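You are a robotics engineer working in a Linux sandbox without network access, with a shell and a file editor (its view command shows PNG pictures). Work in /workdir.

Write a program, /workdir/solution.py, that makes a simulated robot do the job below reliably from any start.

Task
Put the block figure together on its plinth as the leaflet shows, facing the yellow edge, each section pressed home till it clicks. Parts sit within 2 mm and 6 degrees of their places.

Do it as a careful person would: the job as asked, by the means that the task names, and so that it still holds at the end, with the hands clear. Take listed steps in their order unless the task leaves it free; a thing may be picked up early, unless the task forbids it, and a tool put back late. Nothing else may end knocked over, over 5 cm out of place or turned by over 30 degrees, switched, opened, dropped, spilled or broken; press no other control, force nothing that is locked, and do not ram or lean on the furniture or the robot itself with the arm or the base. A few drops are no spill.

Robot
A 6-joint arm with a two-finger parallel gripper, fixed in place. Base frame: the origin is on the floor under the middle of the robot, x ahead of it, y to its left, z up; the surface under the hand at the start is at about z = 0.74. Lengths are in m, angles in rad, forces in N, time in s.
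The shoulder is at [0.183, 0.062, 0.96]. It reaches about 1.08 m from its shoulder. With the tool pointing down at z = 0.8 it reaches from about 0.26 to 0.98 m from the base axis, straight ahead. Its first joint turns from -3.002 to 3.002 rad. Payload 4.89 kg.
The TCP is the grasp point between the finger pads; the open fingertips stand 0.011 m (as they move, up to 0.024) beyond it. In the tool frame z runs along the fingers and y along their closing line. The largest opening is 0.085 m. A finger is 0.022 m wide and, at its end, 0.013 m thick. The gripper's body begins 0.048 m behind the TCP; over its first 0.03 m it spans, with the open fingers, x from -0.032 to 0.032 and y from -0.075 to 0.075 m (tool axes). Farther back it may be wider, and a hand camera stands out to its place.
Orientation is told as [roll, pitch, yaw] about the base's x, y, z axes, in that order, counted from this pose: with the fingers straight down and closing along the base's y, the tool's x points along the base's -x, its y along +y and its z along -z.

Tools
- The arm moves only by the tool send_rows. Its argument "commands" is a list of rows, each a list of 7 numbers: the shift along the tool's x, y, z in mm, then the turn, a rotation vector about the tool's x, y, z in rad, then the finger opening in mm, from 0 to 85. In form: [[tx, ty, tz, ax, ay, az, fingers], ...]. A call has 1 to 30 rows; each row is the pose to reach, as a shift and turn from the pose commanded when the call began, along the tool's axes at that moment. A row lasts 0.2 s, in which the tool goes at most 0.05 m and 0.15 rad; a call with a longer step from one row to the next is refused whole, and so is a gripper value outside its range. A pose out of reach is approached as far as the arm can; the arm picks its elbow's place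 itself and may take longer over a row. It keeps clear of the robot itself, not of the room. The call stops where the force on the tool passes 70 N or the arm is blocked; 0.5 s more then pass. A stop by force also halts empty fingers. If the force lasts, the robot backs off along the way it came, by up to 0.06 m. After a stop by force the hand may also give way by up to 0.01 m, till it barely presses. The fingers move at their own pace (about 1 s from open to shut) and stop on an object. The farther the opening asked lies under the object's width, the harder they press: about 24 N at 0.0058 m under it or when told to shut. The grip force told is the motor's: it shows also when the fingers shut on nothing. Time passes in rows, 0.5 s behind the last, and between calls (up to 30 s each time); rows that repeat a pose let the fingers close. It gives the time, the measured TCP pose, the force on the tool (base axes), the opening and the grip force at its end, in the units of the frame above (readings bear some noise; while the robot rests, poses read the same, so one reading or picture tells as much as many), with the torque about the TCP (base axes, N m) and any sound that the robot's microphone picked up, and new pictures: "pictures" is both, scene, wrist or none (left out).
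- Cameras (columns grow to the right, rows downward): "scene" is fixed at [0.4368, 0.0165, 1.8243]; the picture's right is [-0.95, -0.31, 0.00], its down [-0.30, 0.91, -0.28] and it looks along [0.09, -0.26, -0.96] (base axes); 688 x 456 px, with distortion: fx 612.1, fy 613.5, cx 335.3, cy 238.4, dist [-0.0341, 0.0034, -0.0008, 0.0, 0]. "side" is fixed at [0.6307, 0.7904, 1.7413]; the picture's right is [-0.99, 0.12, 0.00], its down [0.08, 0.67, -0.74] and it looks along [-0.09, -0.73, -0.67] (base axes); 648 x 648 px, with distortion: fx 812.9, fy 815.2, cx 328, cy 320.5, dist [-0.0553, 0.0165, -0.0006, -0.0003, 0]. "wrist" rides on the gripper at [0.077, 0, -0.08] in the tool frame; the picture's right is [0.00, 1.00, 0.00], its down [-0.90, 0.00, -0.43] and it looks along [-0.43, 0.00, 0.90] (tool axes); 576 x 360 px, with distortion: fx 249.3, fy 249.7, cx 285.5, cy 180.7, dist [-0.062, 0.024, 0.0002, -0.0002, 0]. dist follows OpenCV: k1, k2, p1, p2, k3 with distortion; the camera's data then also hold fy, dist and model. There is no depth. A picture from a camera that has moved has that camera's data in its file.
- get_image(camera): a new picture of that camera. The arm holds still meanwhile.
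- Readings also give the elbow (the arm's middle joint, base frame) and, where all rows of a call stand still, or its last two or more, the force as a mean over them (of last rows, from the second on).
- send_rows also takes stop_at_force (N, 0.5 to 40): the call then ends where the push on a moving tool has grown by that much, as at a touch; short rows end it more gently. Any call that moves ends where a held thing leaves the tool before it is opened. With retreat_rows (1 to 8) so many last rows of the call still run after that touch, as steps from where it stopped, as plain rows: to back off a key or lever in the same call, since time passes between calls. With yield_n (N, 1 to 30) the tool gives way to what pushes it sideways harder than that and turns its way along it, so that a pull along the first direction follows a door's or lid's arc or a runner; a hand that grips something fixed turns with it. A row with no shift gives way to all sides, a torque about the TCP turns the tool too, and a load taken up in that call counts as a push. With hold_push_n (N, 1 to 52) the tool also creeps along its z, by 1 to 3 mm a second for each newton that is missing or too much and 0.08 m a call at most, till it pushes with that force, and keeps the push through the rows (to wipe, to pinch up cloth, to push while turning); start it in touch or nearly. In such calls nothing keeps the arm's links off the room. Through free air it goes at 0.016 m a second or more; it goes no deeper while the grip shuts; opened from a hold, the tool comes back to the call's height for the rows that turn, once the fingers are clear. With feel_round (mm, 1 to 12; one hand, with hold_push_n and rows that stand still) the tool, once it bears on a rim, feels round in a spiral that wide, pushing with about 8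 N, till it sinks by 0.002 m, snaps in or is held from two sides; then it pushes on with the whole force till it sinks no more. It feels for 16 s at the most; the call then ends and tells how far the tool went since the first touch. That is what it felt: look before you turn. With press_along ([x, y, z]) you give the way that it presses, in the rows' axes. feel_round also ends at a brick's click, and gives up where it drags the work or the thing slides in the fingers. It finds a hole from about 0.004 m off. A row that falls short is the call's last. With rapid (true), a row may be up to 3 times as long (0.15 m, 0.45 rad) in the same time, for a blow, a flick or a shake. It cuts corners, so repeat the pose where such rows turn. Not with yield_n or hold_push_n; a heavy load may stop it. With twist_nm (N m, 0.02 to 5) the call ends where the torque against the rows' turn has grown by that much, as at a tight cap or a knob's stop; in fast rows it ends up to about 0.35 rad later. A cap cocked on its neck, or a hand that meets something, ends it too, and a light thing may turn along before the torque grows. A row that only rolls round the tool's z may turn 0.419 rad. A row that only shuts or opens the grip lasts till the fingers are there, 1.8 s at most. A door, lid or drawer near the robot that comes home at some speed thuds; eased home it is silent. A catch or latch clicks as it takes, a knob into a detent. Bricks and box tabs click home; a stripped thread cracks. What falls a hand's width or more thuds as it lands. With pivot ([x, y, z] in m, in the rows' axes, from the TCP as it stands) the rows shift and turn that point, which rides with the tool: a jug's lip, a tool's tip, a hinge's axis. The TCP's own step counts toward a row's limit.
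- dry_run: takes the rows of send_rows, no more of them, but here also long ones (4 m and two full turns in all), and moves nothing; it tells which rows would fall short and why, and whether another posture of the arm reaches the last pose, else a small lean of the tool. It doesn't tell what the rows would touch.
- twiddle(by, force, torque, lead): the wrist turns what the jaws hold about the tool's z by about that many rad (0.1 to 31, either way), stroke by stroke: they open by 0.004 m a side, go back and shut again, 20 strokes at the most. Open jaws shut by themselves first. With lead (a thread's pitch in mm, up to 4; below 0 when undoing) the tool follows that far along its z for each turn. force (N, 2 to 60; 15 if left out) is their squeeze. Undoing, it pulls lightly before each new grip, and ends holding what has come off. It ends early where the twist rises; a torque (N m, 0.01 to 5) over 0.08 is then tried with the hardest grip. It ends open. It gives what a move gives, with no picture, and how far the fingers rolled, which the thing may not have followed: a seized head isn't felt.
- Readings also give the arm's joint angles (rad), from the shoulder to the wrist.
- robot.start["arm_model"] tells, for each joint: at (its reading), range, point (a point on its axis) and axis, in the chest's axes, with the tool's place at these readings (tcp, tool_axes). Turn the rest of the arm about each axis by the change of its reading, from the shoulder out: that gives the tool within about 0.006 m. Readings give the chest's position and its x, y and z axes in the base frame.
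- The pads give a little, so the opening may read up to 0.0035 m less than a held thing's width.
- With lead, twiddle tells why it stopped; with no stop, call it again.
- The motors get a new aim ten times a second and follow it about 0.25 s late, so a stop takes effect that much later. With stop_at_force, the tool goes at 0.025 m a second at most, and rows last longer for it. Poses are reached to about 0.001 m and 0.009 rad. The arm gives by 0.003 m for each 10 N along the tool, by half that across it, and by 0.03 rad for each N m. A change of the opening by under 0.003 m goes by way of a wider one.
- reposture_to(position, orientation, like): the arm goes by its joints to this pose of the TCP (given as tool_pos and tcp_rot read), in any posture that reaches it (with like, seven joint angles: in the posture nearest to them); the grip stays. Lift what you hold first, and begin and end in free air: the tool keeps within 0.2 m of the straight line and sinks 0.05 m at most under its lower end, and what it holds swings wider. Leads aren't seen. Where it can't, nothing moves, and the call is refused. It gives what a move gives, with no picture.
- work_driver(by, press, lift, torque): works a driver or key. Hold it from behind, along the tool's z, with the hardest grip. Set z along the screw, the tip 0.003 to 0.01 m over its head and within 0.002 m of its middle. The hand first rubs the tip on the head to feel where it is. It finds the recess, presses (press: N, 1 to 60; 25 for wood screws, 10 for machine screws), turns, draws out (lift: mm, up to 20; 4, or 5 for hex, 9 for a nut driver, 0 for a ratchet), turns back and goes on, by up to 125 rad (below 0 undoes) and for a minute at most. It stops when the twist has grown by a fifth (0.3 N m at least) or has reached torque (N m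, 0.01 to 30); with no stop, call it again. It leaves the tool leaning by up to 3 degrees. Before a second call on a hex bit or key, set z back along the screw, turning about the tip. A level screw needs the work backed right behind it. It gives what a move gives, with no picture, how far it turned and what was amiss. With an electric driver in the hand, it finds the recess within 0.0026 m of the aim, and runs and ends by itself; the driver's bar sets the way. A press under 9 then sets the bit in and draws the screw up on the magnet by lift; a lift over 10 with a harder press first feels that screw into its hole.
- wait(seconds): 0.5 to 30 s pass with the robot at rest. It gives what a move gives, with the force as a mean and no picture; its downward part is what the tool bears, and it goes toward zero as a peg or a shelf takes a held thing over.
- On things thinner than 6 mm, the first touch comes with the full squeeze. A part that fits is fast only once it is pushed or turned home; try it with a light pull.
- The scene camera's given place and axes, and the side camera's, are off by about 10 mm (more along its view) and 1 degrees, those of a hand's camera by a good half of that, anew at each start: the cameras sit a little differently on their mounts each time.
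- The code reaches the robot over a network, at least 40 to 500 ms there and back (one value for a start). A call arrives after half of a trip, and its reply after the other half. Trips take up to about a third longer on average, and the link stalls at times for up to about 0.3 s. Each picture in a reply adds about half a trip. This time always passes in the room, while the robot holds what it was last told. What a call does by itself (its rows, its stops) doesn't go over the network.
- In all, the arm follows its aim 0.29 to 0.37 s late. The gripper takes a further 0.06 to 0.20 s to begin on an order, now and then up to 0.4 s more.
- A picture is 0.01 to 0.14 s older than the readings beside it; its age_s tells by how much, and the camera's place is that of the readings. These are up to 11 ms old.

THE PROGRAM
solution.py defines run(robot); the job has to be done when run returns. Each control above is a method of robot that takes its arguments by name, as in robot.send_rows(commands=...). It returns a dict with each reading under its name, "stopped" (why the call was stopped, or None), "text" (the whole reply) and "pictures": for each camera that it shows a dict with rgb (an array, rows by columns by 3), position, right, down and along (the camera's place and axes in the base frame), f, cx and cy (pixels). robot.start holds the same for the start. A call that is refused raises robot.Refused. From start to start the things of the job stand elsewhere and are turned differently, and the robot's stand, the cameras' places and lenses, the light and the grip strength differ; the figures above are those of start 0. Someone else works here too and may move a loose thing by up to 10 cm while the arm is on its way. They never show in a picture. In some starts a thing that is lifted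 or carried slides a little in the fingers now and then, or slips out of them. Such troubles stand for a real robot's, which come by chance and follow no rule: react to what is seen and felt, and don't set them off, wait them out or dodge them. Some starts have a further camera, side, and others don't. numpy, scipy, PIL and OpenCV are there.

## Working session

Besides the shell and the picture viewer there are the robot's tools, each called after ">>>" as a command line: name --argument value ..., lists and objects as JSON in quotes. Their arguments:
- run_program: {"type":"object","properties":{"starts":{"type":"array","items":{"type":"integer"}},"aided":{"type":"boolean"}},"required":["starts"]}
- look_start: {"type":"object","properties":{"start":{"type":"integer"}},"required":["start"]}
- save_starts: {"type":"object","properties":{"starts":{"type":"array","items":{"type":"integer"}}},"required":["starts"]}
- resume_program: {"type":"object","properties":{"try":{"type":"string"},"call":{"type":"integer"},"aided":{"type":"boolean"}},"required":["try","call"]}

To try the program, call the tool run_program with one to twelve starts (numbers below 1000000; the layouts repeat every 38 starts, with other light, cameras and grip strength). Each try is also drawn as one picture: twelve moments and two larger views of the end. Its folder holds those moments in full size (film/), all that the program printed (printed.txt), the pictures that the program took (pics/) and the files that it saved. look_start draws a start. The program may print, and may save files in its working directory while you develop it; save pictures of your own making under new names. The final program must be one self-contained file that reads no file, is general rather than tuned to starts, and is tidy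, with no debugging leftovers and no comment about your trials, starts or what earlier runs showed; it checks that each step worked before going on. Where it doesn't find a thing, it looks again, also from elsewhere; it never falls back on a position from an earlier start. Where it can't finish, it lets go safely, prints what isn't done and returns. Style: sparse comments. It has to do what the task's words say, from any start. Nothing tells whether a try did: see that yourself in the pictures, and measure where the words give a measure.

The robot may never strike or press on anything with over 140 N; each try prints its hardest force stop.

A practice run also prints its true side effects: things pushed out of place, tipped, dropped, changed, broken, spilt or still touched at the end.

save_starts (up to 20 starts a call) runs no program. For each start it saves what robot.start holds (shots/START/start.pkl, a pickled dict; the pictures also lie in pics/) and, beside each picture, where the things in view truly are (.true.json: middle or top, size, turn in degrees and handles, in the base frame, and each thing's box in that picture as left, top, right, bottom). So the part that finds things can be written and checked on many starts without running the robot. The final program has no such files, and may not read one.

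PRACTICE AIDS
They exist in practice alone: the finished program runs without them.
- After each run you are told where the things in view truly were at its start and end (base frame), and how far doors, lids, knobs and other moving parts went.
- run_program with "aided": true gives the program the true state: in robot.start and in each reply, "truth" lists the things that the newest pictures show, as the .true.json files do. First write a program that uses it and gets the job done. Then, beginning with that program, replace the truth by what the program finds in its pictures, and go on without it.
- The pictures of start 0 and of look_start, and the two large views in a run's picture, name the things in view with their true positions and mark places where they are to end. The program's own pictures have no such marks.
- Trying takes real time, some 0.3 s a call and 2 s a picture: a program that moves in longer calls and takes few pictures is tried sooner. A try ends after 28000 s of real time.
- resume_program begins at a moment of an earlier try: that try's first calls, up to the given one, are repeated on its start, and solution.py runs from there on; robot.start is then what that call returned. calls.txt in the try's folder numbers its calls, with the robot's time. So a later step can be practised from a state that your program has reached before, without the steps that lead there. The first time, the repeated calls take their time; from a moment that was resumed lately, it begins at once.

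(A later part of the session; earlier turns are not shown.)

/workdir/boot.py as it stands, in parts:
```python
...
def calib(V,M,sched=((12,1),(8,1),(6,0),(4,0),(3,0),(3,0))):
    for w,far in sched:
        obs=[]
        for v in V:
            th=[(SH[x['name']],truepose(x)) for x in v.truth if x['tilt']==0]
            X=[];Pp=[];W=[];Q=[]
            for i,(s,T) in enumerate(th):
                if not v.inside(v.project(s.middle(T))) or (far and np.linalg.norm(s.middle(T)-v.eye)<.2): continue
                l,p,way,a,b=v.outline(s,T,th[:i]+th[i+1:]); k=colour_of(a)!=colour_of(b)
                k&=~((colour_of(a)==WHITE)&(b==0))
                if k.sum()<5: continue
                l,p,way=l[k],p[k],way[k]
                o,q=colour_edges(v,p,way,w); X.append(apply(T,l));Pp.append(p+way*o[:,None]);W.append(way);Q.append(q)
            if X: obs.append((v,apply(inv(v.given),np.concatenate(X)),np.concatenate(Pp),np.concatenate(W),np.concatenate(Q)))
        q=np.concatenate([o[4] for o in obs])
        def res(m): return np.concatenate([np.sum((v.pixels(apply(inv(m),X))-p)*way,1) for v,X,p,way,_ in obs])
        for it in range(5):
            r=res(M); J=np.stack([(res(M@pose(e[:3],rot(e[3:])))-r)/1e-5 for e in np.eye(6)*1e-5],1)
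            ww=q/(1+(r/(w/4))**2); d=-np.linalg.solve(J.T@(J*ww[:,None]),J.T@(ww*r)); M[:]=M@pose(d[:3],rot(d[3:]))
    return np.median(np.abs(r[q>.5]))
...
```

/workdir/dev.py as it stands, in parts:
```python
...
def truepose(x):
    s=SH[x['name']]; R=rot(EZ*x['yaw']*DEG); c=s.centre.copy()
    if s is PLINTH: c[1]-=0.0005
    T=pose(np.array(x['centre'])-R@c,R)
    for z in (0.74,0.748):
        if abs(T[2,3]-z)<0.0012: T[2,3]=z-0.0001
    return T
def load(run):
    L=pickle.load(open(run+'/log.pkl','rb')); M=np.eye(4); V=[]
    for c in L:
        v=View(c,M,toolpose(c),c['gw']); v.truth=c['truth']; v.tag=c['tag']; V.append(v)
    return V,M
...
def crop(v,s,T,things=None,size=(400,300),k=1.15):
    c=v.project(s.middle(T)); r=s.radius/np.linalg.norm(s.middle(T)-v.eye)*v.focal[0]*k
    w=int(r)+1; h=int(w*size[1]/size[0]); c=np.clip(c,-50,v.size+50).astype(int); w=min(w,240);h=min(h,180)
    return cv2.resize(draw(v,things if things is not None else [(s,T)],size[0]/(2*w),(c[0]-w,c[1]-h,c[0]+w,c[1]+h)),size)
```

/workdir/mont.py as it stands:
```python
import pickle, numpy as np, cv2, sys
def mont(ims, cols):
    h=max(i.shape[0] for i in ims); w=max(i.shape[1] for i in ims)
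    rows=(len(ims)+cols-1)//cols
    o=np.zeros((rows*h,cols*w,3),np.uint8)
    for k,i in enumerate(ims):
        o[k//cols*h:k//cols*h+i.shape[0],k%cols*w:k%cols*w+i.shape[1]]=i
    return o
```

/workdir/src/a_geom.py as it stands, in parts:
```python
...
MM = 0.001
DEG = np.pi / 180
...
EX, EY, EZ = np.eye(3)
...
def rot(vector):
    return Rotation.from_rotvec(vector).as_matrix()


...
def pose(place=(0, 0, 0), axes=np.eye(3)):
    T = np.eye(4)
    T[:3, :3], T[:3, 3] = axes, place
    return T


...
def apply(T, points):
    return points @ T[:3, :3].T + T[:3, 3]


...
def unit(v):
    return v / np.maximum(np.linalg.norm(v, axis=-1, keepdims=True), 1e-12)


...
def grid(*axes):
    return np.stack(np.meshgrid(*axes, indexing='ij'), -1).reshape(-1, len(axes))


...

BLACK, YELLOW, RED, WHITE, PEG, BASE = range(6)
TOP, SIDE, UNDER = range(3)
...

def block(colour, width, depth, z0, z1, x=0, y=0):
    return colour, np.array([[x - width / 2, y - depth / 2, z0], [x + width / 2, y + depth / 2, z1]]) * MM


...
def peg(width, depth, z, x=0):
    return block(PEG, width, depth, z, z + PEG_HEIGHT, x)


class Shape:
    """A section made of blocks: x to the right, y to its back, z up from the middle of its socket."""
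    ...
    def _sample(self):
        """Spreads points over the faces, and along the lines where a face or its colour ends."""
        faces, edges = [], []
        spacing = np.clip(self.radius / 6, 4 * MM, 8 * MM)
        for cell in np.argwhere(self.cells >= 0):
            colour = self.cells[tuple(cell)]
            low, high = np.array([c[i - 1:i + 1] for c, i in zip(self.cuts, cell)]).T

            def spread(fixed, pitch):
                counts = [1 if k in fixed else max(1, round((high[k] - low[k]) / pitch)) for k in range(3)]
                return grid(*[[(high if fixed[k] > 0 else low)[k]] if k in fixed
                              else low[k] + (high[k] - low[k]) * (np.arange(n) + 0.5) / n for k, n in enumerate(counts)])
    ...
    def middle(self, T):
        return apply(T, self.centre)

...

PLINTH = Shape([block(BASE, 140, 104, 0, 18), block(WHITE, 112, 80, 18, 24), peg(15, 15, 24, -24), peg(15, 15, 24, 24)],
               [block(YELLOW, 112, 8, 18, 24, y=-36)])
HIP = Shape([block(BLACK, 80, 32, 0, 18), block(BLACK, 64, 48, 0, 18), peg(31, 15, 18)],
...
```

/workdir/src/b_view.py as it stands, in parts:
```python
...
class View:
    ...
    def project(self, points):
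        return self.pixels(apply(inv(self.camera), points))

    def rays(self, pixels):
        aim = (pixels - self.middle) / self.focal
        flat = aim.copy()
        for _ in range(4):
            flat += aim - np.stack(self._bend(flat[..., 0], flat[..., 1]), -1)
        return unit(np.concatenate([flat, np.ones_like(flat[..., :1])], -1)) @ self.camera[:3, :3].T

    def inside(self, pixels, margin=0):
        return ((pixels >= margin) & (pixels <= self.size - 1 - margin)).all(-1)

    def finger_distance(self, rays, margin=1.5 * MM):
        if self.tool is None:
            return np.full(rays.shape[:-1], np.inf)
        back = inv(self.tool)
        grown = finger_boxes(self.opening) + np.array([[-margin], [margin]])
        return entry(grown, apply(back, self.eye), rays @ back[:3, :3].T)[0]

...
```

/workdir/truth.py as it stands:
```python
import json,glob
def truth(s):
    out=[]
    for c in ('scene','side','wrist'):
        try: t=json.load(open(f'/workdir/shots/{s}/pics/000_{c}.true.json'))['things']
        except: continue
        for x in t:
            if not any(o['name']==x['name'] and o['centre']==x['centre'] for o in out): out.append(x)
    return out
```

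View /workdir/v/t1.png

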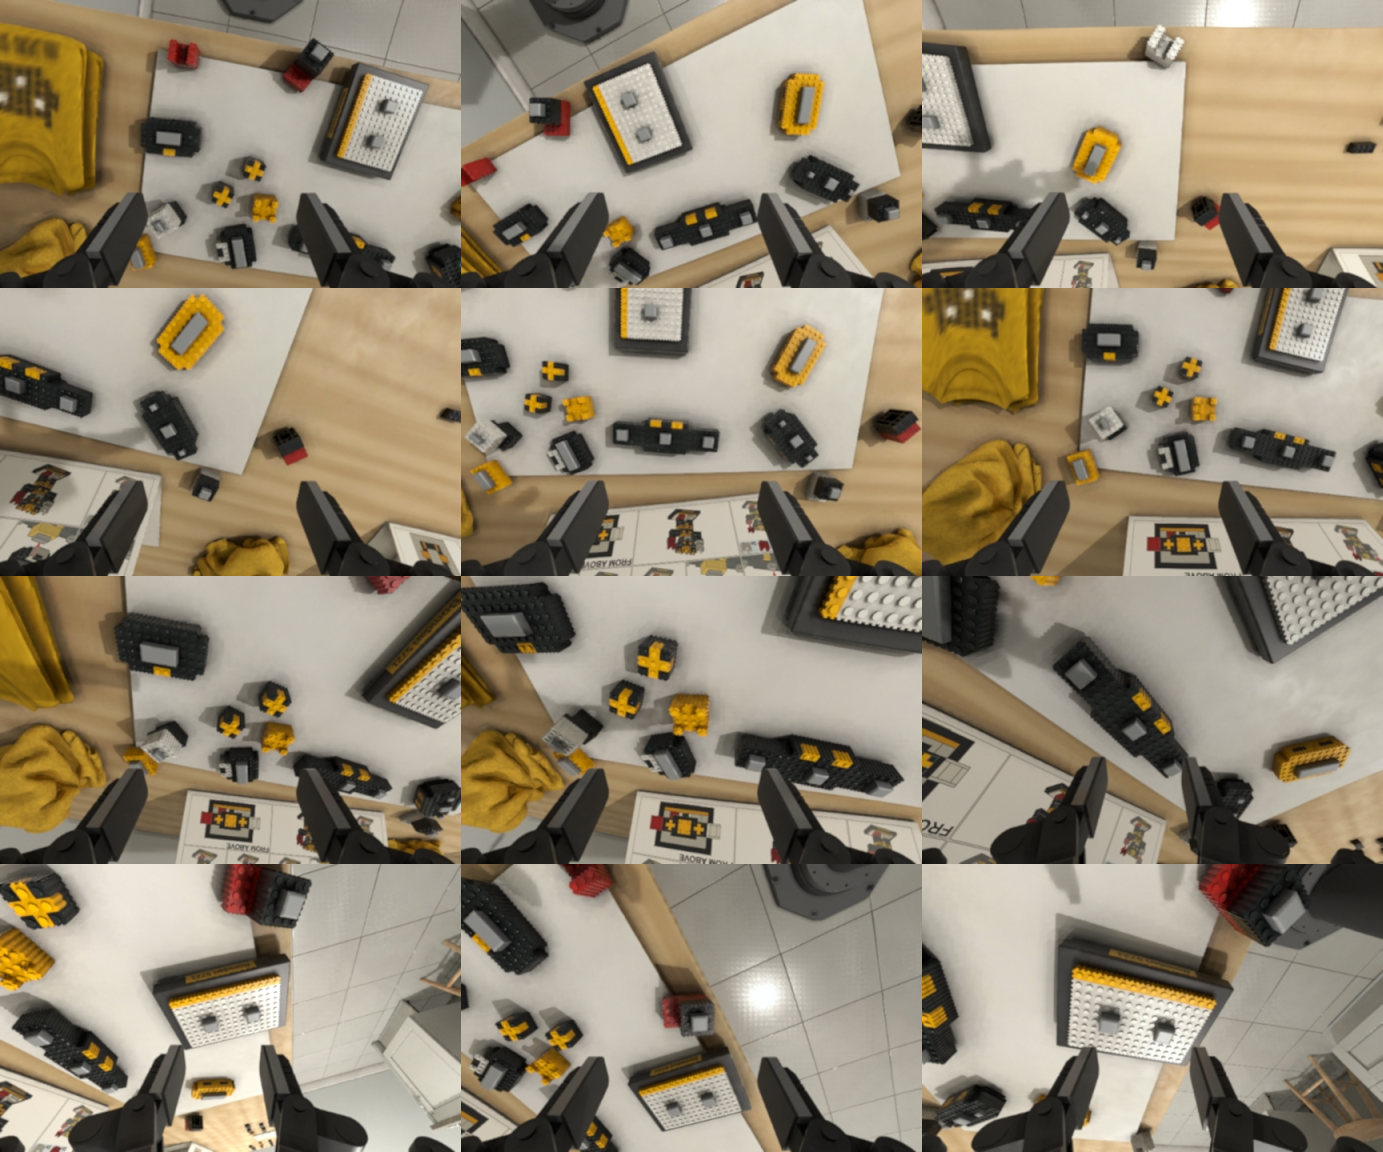

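```bash
cd /workdir && cat > t1.py <<'E'
from dev import *
Ms=pickle.load(open('mounts0.pkl','rb'))
ims=[]
for run in ['runs/008_start48','runs/007_start41','runs/008_start63','runs/008_start70']:
    V,M=load(run); M[:]=Ms[run]
    c=[]
    for v in V:
        x=[x for x in v.truth if x['name']=='figure plinth'][0]; T=truepose(x)
        d=PLINTH.middle(T)-v.eye
        if v.inside(v.project(PLINTH.middle(T)),60) and np.linalg.norm(d)<.26: c.append((unit(d)[2],v,T))
    c.sort(key=lambda t:-t[0])
    _,v,T=c[0]; ims.append(crop(v,PLINTH,T,size=(800,560),k=1.0))
cv2.imwrite('v/t1.png',mont(ims,2))
E
python3 t1.py; cat leaf.py
```

```text
from mont import *
from base0 import *
L=pickle.load(open('runs/004_start5/log.pkl','rb'))
c=L[0]; ref=cv2.undistort(c['rgb'],camK(c),np.array(c['dist']))[::-1,::-1].copy()
ref=cv2.resize(ref,None,fx=0.75,fy=0.75,interpolation=cv2.INTER_AREA)
sift=cv2.SIFT_create()
k0,d0=sift.detectAndCompute(cv2.cvtColor(ref,cv2.COLOR_RGB2GRAY),None)
out=[]
for s in range(38):
    d=pickle.load(open(f'shots/{s}/start.pkl','rb'))['pictures']
    best=(0,None)
    for n,c in d.items():
        im=cv2.resize(c['rgb'],None,fx=2,fy=2,interpolation=cv2.INTER_CUBIC)
        k,dd=sift.detectAndCompute(cv2.cvtColor(im,cv2.COLOR_RGB2GRAY),None)
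        m=[a for a,b in cv2.BFMatcher().knnMatch(d0,dd,k=2) if a.distance<0.85*b.distance]
        if len(m)<8: continue
        H,i=cv2.findHomography(np.float32([k[a.trainIdx].pt for a in m]),np.float32([k0[a.queryIdx].pt for a in m]),cv2.RANSAC,3)
        if H is None: continue
        sc=i.sum()*(0.3 if n=='wrist' else 1)
        if sc>best[0]: best=(sc,cv2.warpPerspective(im,H,ref.shape[1::-1]))
    out.append(best[1][25:260,50:380,::-1].copy() if best[1] is not None else np.zeros((10,10,3),np.uint8))
    out[-1]=cv2.resize(out[-1],None,fx=.8,fy=.8); cv2.putText(out[-1],str(s),(200,15),0,0.6,(0,0,255),2)
cv2.imwrite('v/m.png',mont(out,7))
```

View /workdir/v/t1.png

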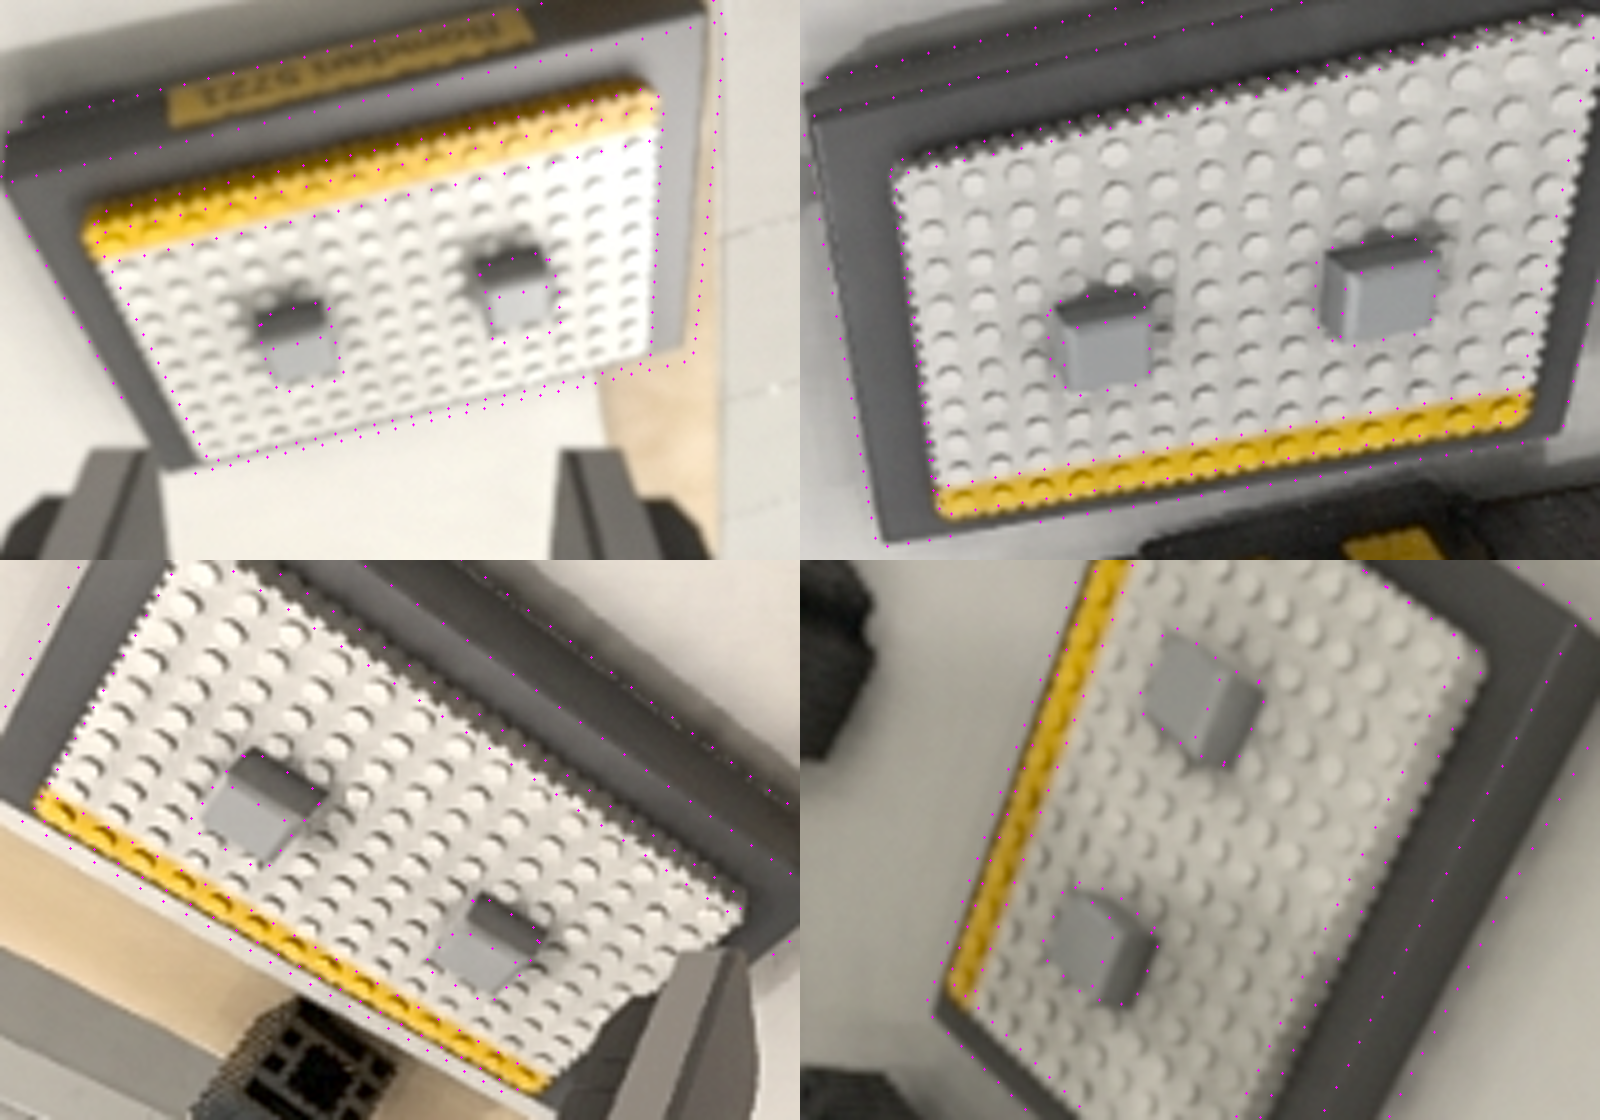

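```bash
cd /workdir && cat > t1.py <<'E'
from dev import *
from truth import truth
for s in range(38):
    x=[x for x in truth(s) if x['name']=='figure plinth']
    if x: print(s,x[0]['size'],x[0]['centre'][2],x[0].get('foot_top_z'),x[0]['yaw'],x[0]['tilt'])
import collections
d=collections.defaultdict(set)
for s in range(38):
    for x in truth(s):
        if x['tilt']==0: d[x['name']].add(tuple(x['size']))
print(d)
E
python3 t1.py
```

```text
0 [0.14, 0.105, 0.034] 0.765 [0.748, 0.781] -135.0 0
1 [0.14, 0.105, 0.034] 0.765 [0.748, 0.781] -125.0 0
2 [0.14, 0.105, 0.034] 0.765 [0.748, 0.781] -121.0 0
3 [0.14, 0.105, 0.034] 0.765 [0.748, 0.781] -135.0 0
4 [0.14, 0.105, 0.034] 0.765 [0.748, 0.781] -135.0 0
5 [0.14, 0.105, 0.034] 0.765 [0.748, 0.781] -65.0 0
6 [0.14, 0.105, 0.034] 0.765 [0.748, 0.781] 51.0 0
7 [0.14, 0.105, 0.034] 0.765 [0.748, 0.781] -135.0 0
8 [0.14, 0.105, 0.034] 0.765 [0.748, 0.782] 57.0 0
9 [0.14, 0.105, 0.034] 0.765 [0.748, 0.781] 59.0 0
10 [0.14, 0.105, 0.034] 0.764 [0.745, 0.782] -50.0 1
11 [0.14, 0.105, 0.034] 0.765 [0.748, 0.781] -154.0 0
12 [0.14, 0.105, 0.034] 0.765 [0.748, 0.781] 58.0 0
13 [0.14, 0.105, 0.034] 0.765 [0.748, 0.782] 126.0 0
14 [0.14, 0.105, 0.034] 0.763 [0.745, 0.782] 135.0 1
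15 [0.14, 0.105, 0.034] 0.765 [0.748, 0.781] 126.0 0
16 [0.14, 0.105, 0.034] 0.765 [0.748, 0.781] -106.0 0
17 [0.14, 0.105, 0.034] 0.765 [0.748, 0.781] 110.0 0
18 [0.14, 0.105, 0.034] 0.765 [0.748, 0.782] -52.0 0
19 [0.14, 0.105, 0.034] 0.765 [0.748, 0.781] -44.0 0
20 [0.14, 0.105, 0.034] 0.765 [0.748, 0.782] 33.0 0
21 [0.14, 0.105, 0.034] 0.765 [0.748, 0.781] -135.0 0
22 [0.14, 0.105, 0.034] 0.765 [0.748, 0.781] 119.0 0
23 [0.14, 0.105, 0.034] 0.765 [0.748, 0.782] 138.0 0
24 [0.14, 0.105, 0.034] 0.765 [0.748, 0.781] -20.0 0
25 [0.14, 0.105, 0.034] 0.765 [0.748, 0.781] -136.0 0
26 [0.14, 0.105, 0.034] 0.765 [0.748, 0.781] 141.0 0
27 [0.14, 0.105, 0.034] 0.765 [0.748, 0.781] 43.0 0
28 [0.14, 0.105, 0.034] 0.765 [0.748, 0.781] -135.0 0
29 [0.14, 0.105, 0.034] 0.765 [0.748, 0.781] -135.0 0
30 [0.14, 0.105, 0.034] 0.765 [0.748, 0.781] -135.0 0
31 [0.14, 0.105, 0.034] 0.765 [0.748, 0.781] -135.0 0
32 [0.14, 0.105, 0.034] 0.765 [0.748, 0.781] -44.0 0
33 [0.14, 0.105, 0.034] 0.765 [0.748, 0.781] -135.0 0
34 [0.14, 0.105, 0.034] 0.765 [0.748, 0.781] -135.0 0
35 [0.14, 0.105, 0.034] 0.765 [0.748, 0.781] -133.0 0
36 [0.14, 0.105, 0.034] 0.765 [0.748, 0.781] -135.0 0
37 [0.14, 0.105, 0.034] 0.765 [0.748, 0.781] -135.0 0
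defaultdict(<class 'set'>, {'figure plinth': {(0.14, 0.105, 0.034)}, 'red-booted leg': {(0.032, 0.048, 0.046)}, 'hip section': {(0.08, 0.048, 0.028)}, 'belly section': {(0.08, 0.048, 0.028)}, 'chest section': {(0.16, 0.048, 0.034)}, 'neck section': {(0.048, 0.032, 0.028)}, 'brow section': {(0.096, 0.048, 0.034)}, 'little crown': {(0.032, 0.032, 0.024)}, 'figure ear': {(0.024, 0.024, 0.024)}, 'red-sleeved arm': {(0.04, 0.032, 0.052)}, 'white figure hand': {(0.032, 0.024, 0.03)}, 'red figure hand': {(0.032, 0.024, 0.03)}, 'white-booted leg': {(0.032, 0.048, 0.046)}, 'snout section': {(0.064, 0.056, 0.028)}, 'white-sleeved arm': {(0.04, 0.032, 0.052)}})
```

```bash
cd /workdir && cat > t1.py <<'E'
from dev import *
ims=[]
for s in (1,3,8,10,17,27):
    d=pickle.load(open(f'shots/{s}/start.pkl','rb'))['pictures']
    ims.append(d['scene']['rgb'][...,::-1])
    print(s,list(d),d['scene']['rgb'].shape,d['scene']['position'],d['scene']['along'],d['scene']['f'],d['wrist']['rgb'].shape,d['wrist']['f'])
cv2.imwrite('v/t1.png',mont(ims,2))
E
python3 t1.py
```

```text
1 ['scene', 'wrist', 'side'] (456, 688, 3) [ 0.9226 -0.228   1.7553] [-0.2738 -0.0139 -0.9617] 455.8 (360, 576, 3) 249.3
3 ['scene', 'wrist', 'side'] (456, 688, 3) [ 0.2862 -0.2717  1.735 ] [ 0.31   -0.0414 -0.9498] 460.9 (360, 576, 3) 249.3
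8 ['scene', 'wrist', 'side'] (456, 688, 3) [0.7123 0.0287 1.7547] [ 0.0489 -0.3536 -0.9341] 449.3 (360, 576, 3) 249.3
10 ['scene', 'wrist', 'side'] (456, 688, 3) [ 0.2623 -0.3437  1.8762] [ 0.2917 -0.0514 -0.9551] 562.3 (360, 576, 3) 249.3
17 ['scene', 'wrist', 'side'] (456, 688, 3) [ 0.6328 -0.2769  1.8256] [ 0.0901 -0.0724 -0.9933] 437.8 (360, 576, 3) 249.3
27 ['scene', 'wrist', 'side'] (456, 688, 3) [ 0.3767 -0.2982  1.7634] [ 0.2227 -0.0694 -0.9724] 428.1 (360, 576, 3) 249.3
```

View /workdir/v/t1.png

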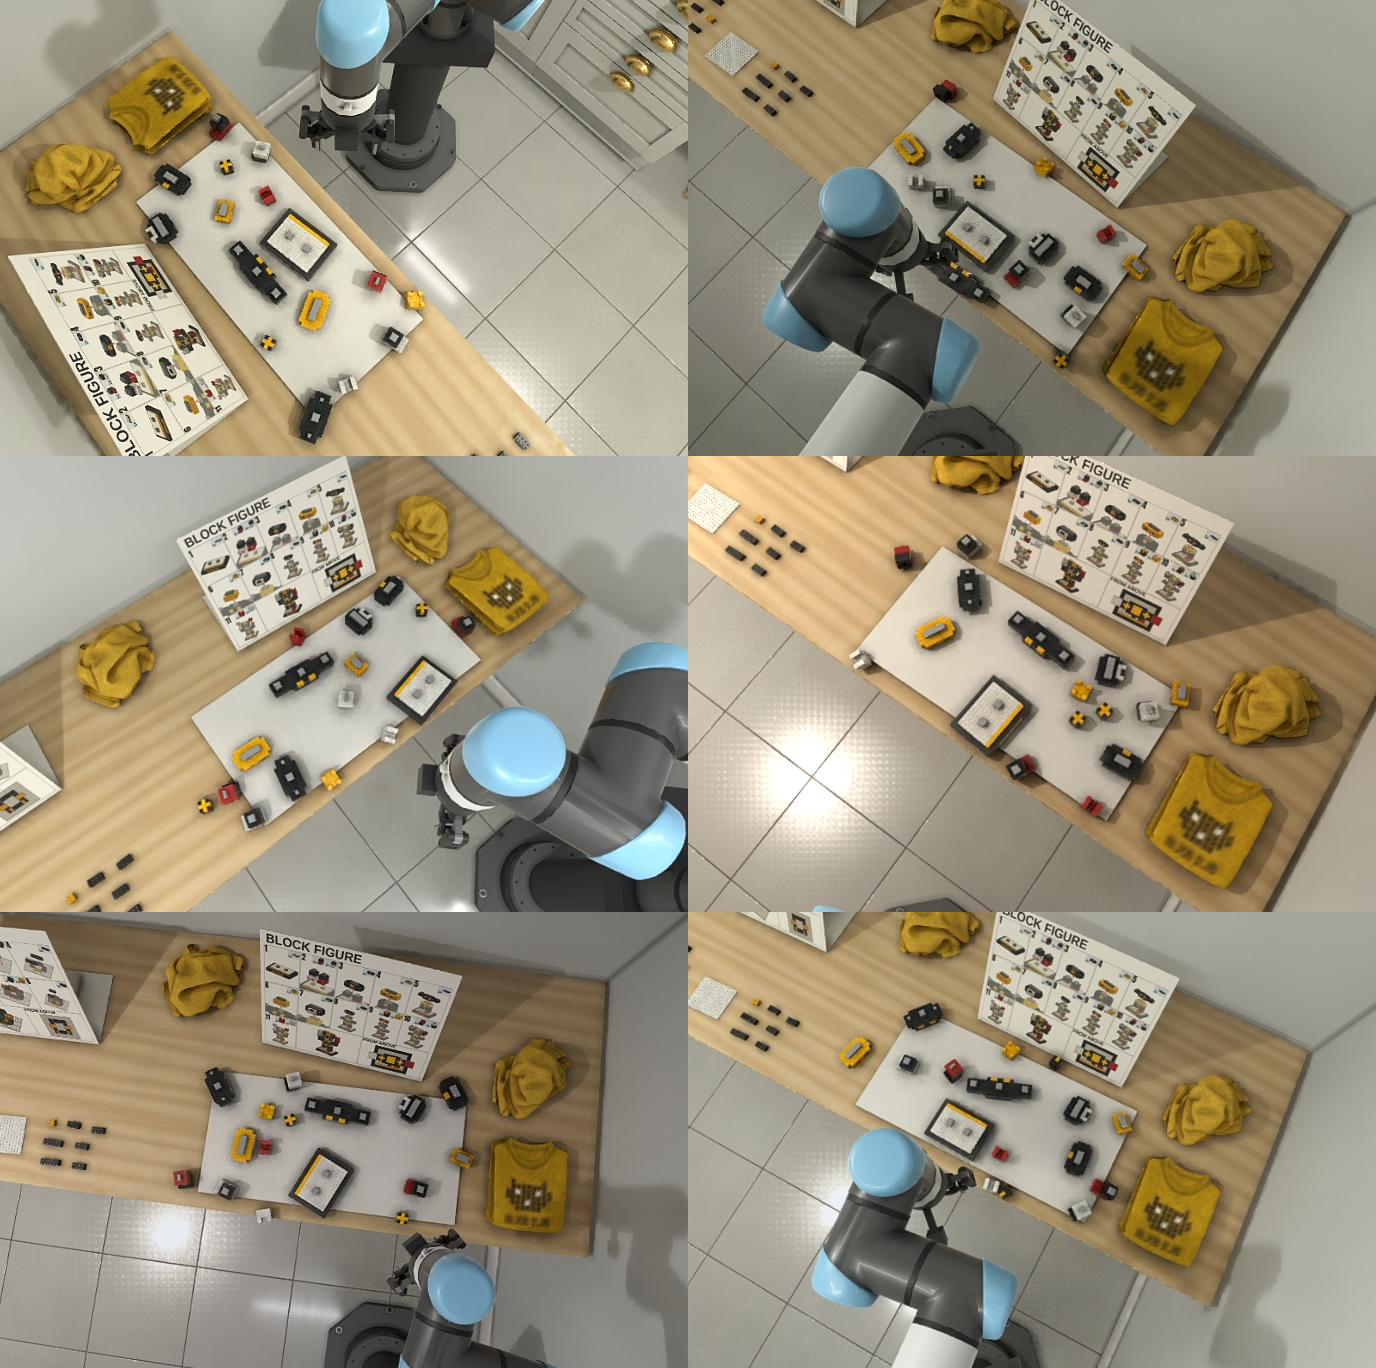

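View /workdir/start0/pics/000_side.png

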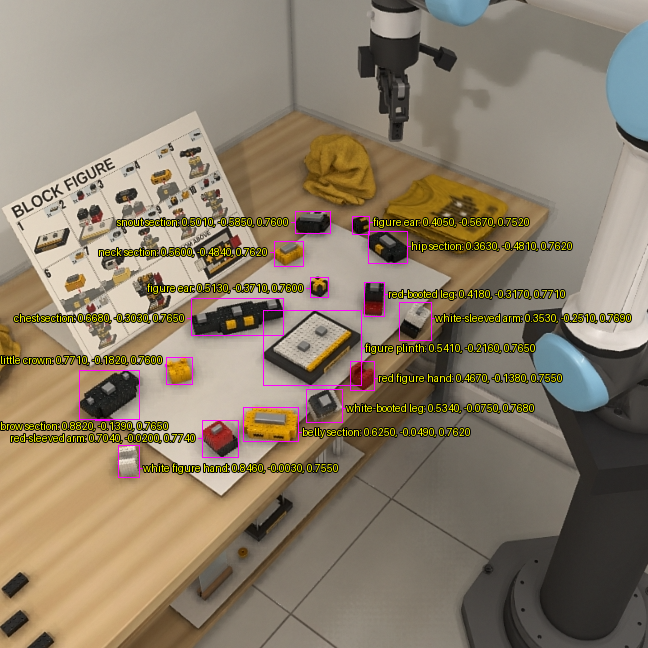

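```bash
cd /workdir && cat > t1.py <<'E'
from dev import *
L=pickle.load(open('runs/004_start5/log.pkl','rb'))
print(len(L),[c['tag'] for c in L],L[0].keys())
ims=[cv2.resize(c['rgb'][...,::-1],None,fx=1.4,fy=1.4,interpolation=cv2.INTER_CUBIC) for c in L[:4]]
cv2.imwrite('v/t1.png',mont(ims,2))
E
python3 t1.py
```

```text
10 ['0.5_0.5', '0.2_0.75', '0.5_0.75', '0.8_0.75', '0.8_0.5', '0.5_0.5', '0.2_0.5', '0.2_0.25', '0.5_0.25', '0.8_0.25'] dict_keys(['position', 'right', 'down', 'along', 'f', 'cx', 'cy', 'fy', 'dist', 'model', 'age_s', 'rgb', 'tag', 'tool_pos', 'tcp_rot', 'q', 'gw', 'truth'])
```

View /workdir/v/t1.png

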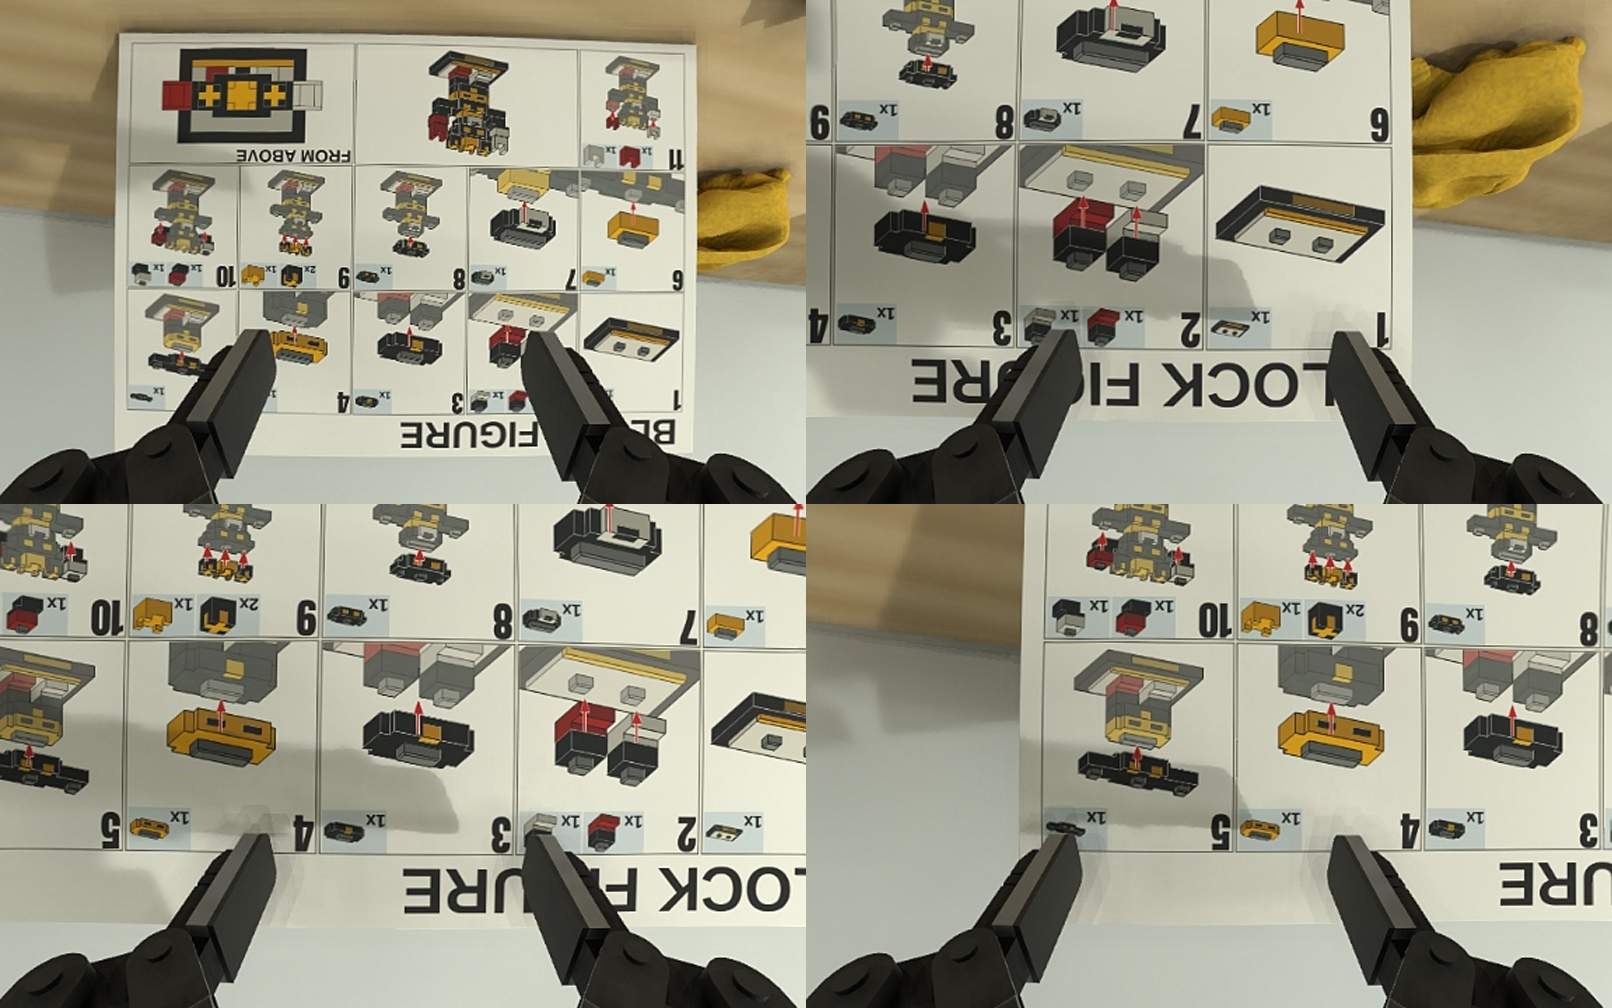

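```bash
cd /workdir && cat > leaf2.py <<'E'
from dev import *
Ms=pickle.load(open('mounts0.pkl','rb'))
V,M=load('runs/004_start5'); M[:]=Ms['runs/005_start5']
sift=cv2.SIFT_create(contrastThreshold=0.02)
def feat(rgb,f=1.5):
    k,d=sift.detectAndCompute(cv2.resize(cv2.cvtColor(rgb,cv2.COLOR_RGB2GRAY),None,fx=f,fy=f,interpolation=cv2.INTER_CUBIC),None)
    return (np.array([p.pt for p in k])+.5)/f-.5,d
F=[feat(v.rgb) for v in V]; P=[]
for i in range(len(V)):
  for j in range(i):
    if np.linalg.norm(V[i].eye-V[j].eye)<.08: continue
    m=[a for a,b in cv2.BFMatcher().knnMatch(F[i][1],F[j][1],k=2) if a.distance<.7*b.distance]
    a=V[i].rays(F[i][0][[x.queryIdx for x in m]]); b=V[j].rays(F[j][0][[x.trainIdx for x in m]])
    n=np.cross(a,b); d=V[j].eye-V[i].eye; nn=(n*n).sum(1)
    s=(np.cross(d,b)*n).sum(1)/nn; k=(np.abs(n@d)/np.sqrt(nn)<.002)&(s>.1)&(s<.4)&(nn>.05)
    P.append(V[i].eye+a[k]*s[k,None])
P=np.concatenate(P); w=np.ones(len(P))
for it in range(30):
    c=np.average(P,0,w); n=np.linalg.svd((P-c)*np.sqrt(w)[:,None],full_matrices=False)[2][2]; r=(P-c)@n; w=1/(1+(r/.002)**2)**2
n*=np.sign(n[2]); print(len(P),np.median(abs(r)),n,np.arcsin(n[2])/DEG)
px=(np.array([(119,33),(697,45),(692,455),(113,457)])+.5)/1.4-.5
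ry=V[0].rays(px); C=V[0].eye+ry*(((c-V[0].eye)@n)/(ry@n))[:,None]; print(C.round(4),np.linalg.norm(C-np.roll(C,1,0),axis=1))
ex=unit(np.cross(EZ,n)); ez=np.cross(n,ex); O=(C[0]+C[1])/2
T=pose(O,np.c_[ex,-n,ez]); print(apply(inv(T),C).round(4),np.linalg.det(T[:3,:3]))
g=grid(np.arange(300)[::-1]*MM+.0005,np.arange(420)*MM-.2095); W=apply(T,np.c_[g[:,1],0*g[:,0],g[:,0]])
best=np.full(len(W),9.); im=np.zeros((len(W),3),np.uint8)
for v in V:
    p=v.project(W); d=np.linalg.norm(W-v.eye,axis=1); k=v.inside(p,2)&(d<best)&np.isinf(v.finger_distance(unit(W-v.eye),3*MM))
    q=p.reshape(300,420,2).astype('f'); col=cv2.remap(v.rgb,q[...,0],q[...,1],cv2.INTER_LINEAR).reshape(-1,3); im[k]=col[k]; best[k]=d[k]
cv2.imwrite('leaf_t.png',im.reshape(300,420,3)[...,::-1]); pickle.dump(T,open('leaf5.pkl','wb'))
E
python3 leaf2.py
```

```text
9829 0.0001976596088122996 [-0.70667416  0.50089013  0.49972062] 29.98151819209868
[[ 0.6836 -0.5474  0.7455]
 [ 0.9269 -0.2044  0.7457]
 [ 1.0493 -0.2924  1.0069]
 [ 0.8067 -0.636   1.0083]] [0.30346126 0.42054118 0.30160459 0.42065826]
[[ 2.103e-01 -0.000e+00 -1.000e-04]
 [-2.103e-01  0.000e+00  1.000e-04]
 [-2.093e-01 -0.000e+00  3.017e-01]
 [ 2.113e-01  0.000e+00  3.033e-01]] 0.9999999999999999
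```

View /workdir/leaf_t.png

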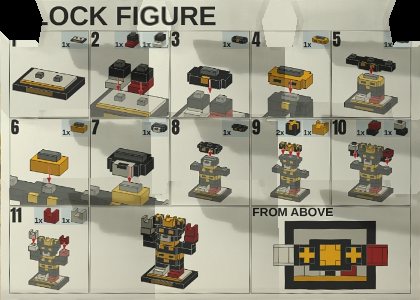

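```bash
cd /workdir && python3 - <<'E'
s=open('src/a_geom.py').read()
old=s[s.index("BLACK, YELLOW, RED, WHITE, PEG, BASE = range(6)"):s.index("def block(")]
new='''OTHER, BLACK, YELLOW, RED, WHITE, PEG, BASE, FELT, PAPER, CLOTH = range(10)
FACES = np.array([1, 3, 3, 3, 3, 2, 2, 1, 1, 1])
FIRST = np.cumsum(FACES) - FACES
COLOUR = np.repeat(np.arange(len(FACES)), FACES)
PEG_HEIGHT = 9.6


def face_class(colour, axis, sign):
    """Pixel class of a face: its colour and, for the bricks, whether it is a top, a side or an underside."""
    return FIRST[colour] + np.minimum(np.where(axis == 2, 1 - sign, 1).astype(int), FACES[colour] - 1)


'''
s=s.replace(old,new)
s=s.replace("spacing = np.clip(self.radius / 6, 4 * MM, 8 * MM)","spacing = np.clip(self.radius / 6, 4 * MM, 8 * MM) if self.radius < 0.1 else 0.025")
s=s.replace("PLINTH = Shape([block(BASE, 140, 104, 0, 18), block(WHITE, 112, 80, 18, 24), peg(15, 15, 24, -24), peg(15, 15, 24, 24)],\n               [block(YELLOW, 112, 8, 18, 24, y=-36)])",
"MAT = Shape([block(FELT, 640, 310, 7, 8)], turns=2)\nLEAFLET = Shape([block(PAPER, 420, 1, 0, 302)])\nPLINTH = Shape([block(BASE, 128, 92, 0, 2.5), block(BASE, 139.4, 104.2, 2.5, 17.5), block(WHITE, 112, 80, 17.5, 24),\n                peg(15, 15, 24, -24), peg(15, 15, 24, 24)], [block(YELLOW, 112, 8, 17.5, 24, y=-36)])")
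open('src/a_geom.py','w').write(s)
E
sed -i 's/colour_of(a)!=colour_of(b)/COLOUR[a]!=COLOUR[b]/; s/colour_of(a)==WHITE/COLOUR[a]==WHITE/' boot.py
cat > furn.py <<'E'
from dev import *
from scipy.optimize import least_squares, minimize
from boot import colour_edges
sift=cv2.SIFT_create(contrastThreshold=0.02)
def feat(g,f=1.5):
    k,d=sift.detectAndCompute(cv2.resize(g,None,fx=f,fy=f,interpolation=cv2.INTER_CUBIC),None)
    return (np.array([p.pt for p in k])+.5)/f-.5,d
tp,td=feat(cv2.imread('leaf_t.png',0)); TP=np.c_[(tp[:,0]-209.5)*MM,0*tp[:,0],(299.5-tp[:,1])*MM]
def leafpose(p): return pose([p[0],p[1],.7456],rot(EZ*p[2])@rot(-EX*30*DEG))
def matpose(p): return pose([p[0],p[1],.74],rot(EZ*p[2]))
def find_leaflet(V,f=1.5):
    obs=[]
    for v in V:
        p,d=feat(cv2.cvtColor(v.rgb,cv2.COLOR_RGB2GRAY),f)
        m=[a for a,b in cv2.BFMatcher().knnMatch(d,td,k=2) if a.distance<.8*b.distance]
        if len(m)<8: continue
        a=p[[x.queryIdx for x in m]]; b=TP[[x.trainIdx for x in m]]
        H,i=cv2.findHomography(b[:,[0,2]],a,cv2.RANSAC,3)
        if H is None or i.sum()<8 or len(np.unique(b[i[:,0]>0],axis=0))<7: continue
        obs.append((v,a[i[:,0]>0],b[i[:,0]>0]))
    if not obs: return None,0
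    res=lambda p:np.concatenate([(v.project(apply(leafpose(p),b))-a).ravel() for v,a,b in obs])
    r=least_squares(res,[.8,-.42,-2.35],loss='soft_l1',f_scale=2); r=least_squares(res,r.x,loss='cauchy',f_scale=1.5)
    return leafpose(r.x),(len(r.fun)//2,np.median(abs(r.fun)).round(2))
U=np.array([1,1,0])/2**.5; W=np.array([1,-1,0])/2**.5
def mosaic(V,c):
    g=grid(np.arange(-130,130)*.002,np.arange(-240,240)*.002); P=c+g[:,1:]*U+g[:,:1]*W; P[:,2]=.748; S=[]
    for v in V:
        p=v.project(P); k=v.inside(p,1)&np.isinf(v.finger_distance(unit(P-v.eye)))
        q=p.reshape(260,480,2).astype('f'); col=cv2.remap(v.rgb,q[...,0],q[...,1],cv2.INTER_LINEAR).astype('f'); col[~k.reshape(260,480)]=np.nan; S.append(col)
    import warnings; warnings.simplefilter('ignore')
    return np.nanmedian(S,0),P.reshape(260,480,3)
def find_mat(V,c):
    im,P=mosaic(V,c); y=(im[...,0]-im[...,2])/(im[...,0]+1); br=im[...,1]>.45*np.nanpercentile(im[...,1],90)
    y0=np.nanmedian(y[80:180,120:360][br[80:180,120:360]])
    s=np.where(br&(y<y0+.1),1.,np.where(br&(y>y0+.14)&(y<.62),-1.,0)); 
    ed=[];sg=[]
    for d,sn in ((-.008,1),(-.003,1),(.003,-1),(.008,-1)):
        a,b=.32+d,.155+d; e=np.r_[grid(np.linspace(-a,a,60),[-b,b],[0]),grid([-a,a],np.linspace(-b,b,30),[0])]; ed.append(e); sg+=[sn]*len(e)
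    ed=np.concatenate(ed); sg=np.array(sg)
    def sc(p,S):
        q=apply(matpose(p),ed)-c; return -(ndimage.map_coordinates(S,[q@W/.002+130,q@U/.002+240],order=1)*sg).mean()
    S=cv2.GaussianBlur(s,(0,0),2)
    cand=[(*(c+u*U+w*W)[:2],a) for u in np.arange(-.1,.1,.01) for w in np.arange(-.06,.06,.008) for a in np.arange(33,58,2)*DEG]
    p=min(cand,key=lambda p:sc(p,S)); r=minimize(sc,p,args=(cv2.GaussianBlur(s,(0,0),.8),),method='Nelder-Mead',options=dict(initial_simplex=p+np.r_[[[0,0,0]],np.diag([.004,.004,.02])],xatol=1e-4,fatol=1e-5))
    T=matpose(r.x); o=np.nan_to_num(im).astype(np.uint8)[...,::-1].copy()
    q=apply(T,np.array([[-.32,-.155,0],[.32,-.155,0],[.32,.155,0],[-.32,.155,0]]))-c
    cv2.polylines(o,[np.round(np.c_[q@U/.002+240,q@W/.002+130]).astype(int)],True,(255,0,255),1)
    return T,r.fun,o
if __name__=='__main__':
    Ms=pickle.load(open('mounts0.pkl','rb')); out={}; ims=[]
    for run in Ms:
        V,M=load(run); M[:]=Ms[run]
        C=np.array([x['centre'] for x in V[0].truth]); c=U*((C@U).max()+(C@U).min())/2+W*((C@W).max()+(C@W).min())/2
        L,q=find_leaflet(V[:34]); T,f,o=find_mat(V[:34],c); out[run]=(L,T); ims.append(o)
        print(run,q,None if L is None else (L[:2,3].round(3),round(np.arctan2(L[1,0],L[0,0])/DEG,1)),T[:2,3].round(3),round(np.arctan2(T[1,0],T[0,0])/DEG,1),round(f,2),flush=True)
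    pickle.dump(out,open('furn0.pkl','wb')); cv2.imwrite('v/t1.png',mont(ims,3))
E
time python3 furn.py
```

```text
runs/007_start38 (437, np.float64(0.68)) (array([ 0.771, -0.368]), np.float64(-137.3)) [ 0.591 -0.266] 45.0 -0.66
runs/007_start41 (560, np.float64(0.25)) (array([ 0.81 , -0.422]), np.float64(-141.8)) [ 0.66  -0.265] 45.0 -0.74
runs/007_start42 (173, np.float64(0.34)) (array([ 0.772, -0.454]), np.float64(-134.6)) [ 0.66  -0.266] 45.0 -0.74
runs/007_start44 (295, np.float64(0.37)) (array([ 0.802, -0.486]), np.float64(-135.5)) [ 0.66  -0.337] 45.0 -0.72
runs/008_start46 (704, np.float64(0.32)) (array([ 0.871, -0.575]), np.float64(-138.9)) [ 0.767 -0.372] 45.0 -0.69
runs/008_start48 (292, np.float64(0.28)) (array([ 0.802, -0.572]), np.float64(-129.4)) [ 0.661 -0.407] 45.0 -0.69
runs/008_start49 (289, np.float64(0.4)) (array([ 0.899, -0.394]), np.float64(-131.3)) [ 0.731 -0.264] 45.0 -0.77
runs/008_start53 (732, np.float64(0.3)) (array([ 0.843, -0.445]), np.float64(-128.7)) [ 0.696 -0.301] 45.2 -0.63
runs/008_start55 (228, np.float64(0.41)) (array([ 0.891, -0.485]), np.float64(-142.1)) [ 0.732 -0.336] 45.0 -0.71
runs/008_start63 (649, np.float64(0.35)) (array([ 0.842, -0.528]), np.float64(-136.4)) [ 0.665 -0.425] 44.2 -0.75
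runs/008_start64 (364, np.float64(0.53)) (array([ 0.825, -0.322]), np.float64(-142.0)) [ 0.661 -0.194] 45.2 -0.69
runs/008_start65 (582, np.float64(0.39)) (array([ 0.838, -0.509]), np.float64(-135.4)) [ 0.731 -0.337] 45.0 -0.72
runs/008_start67 (429, np.float64(0.66)) (array([ 0.89, -0.57]), np.float64(-128.4)) [ 0.731 -0.406] 45.0 -0.65
runs/008_start70 (861, np.float64(0.45)) (array([ 0.814, -0.493]), np.float64(-129.7)) [ 0.698 -0.3  ] 45.0 -0.78
runs/008_start73 (226, np.float64(0.51)) (array([ 0.824, -0.419]), np.float64(-126.7)) [ 0.661 -0.264] 45.0 -0.78
runs/008_start75 (696, np.float64(0.61)) (array([ 0.823, -0.404]), np.float64(-136.7)) [ 0.625 -0.302] 45.0 -0.76
runs/005_start5 (9, np.float64(86.12)) (array([ 0.269, -0.116]), np.float64(-94.6)) [ 0.625 -0.231] 45.0 -0.5
real	6m45.764s
user	8m12.370s
sys	0m34.425s
```

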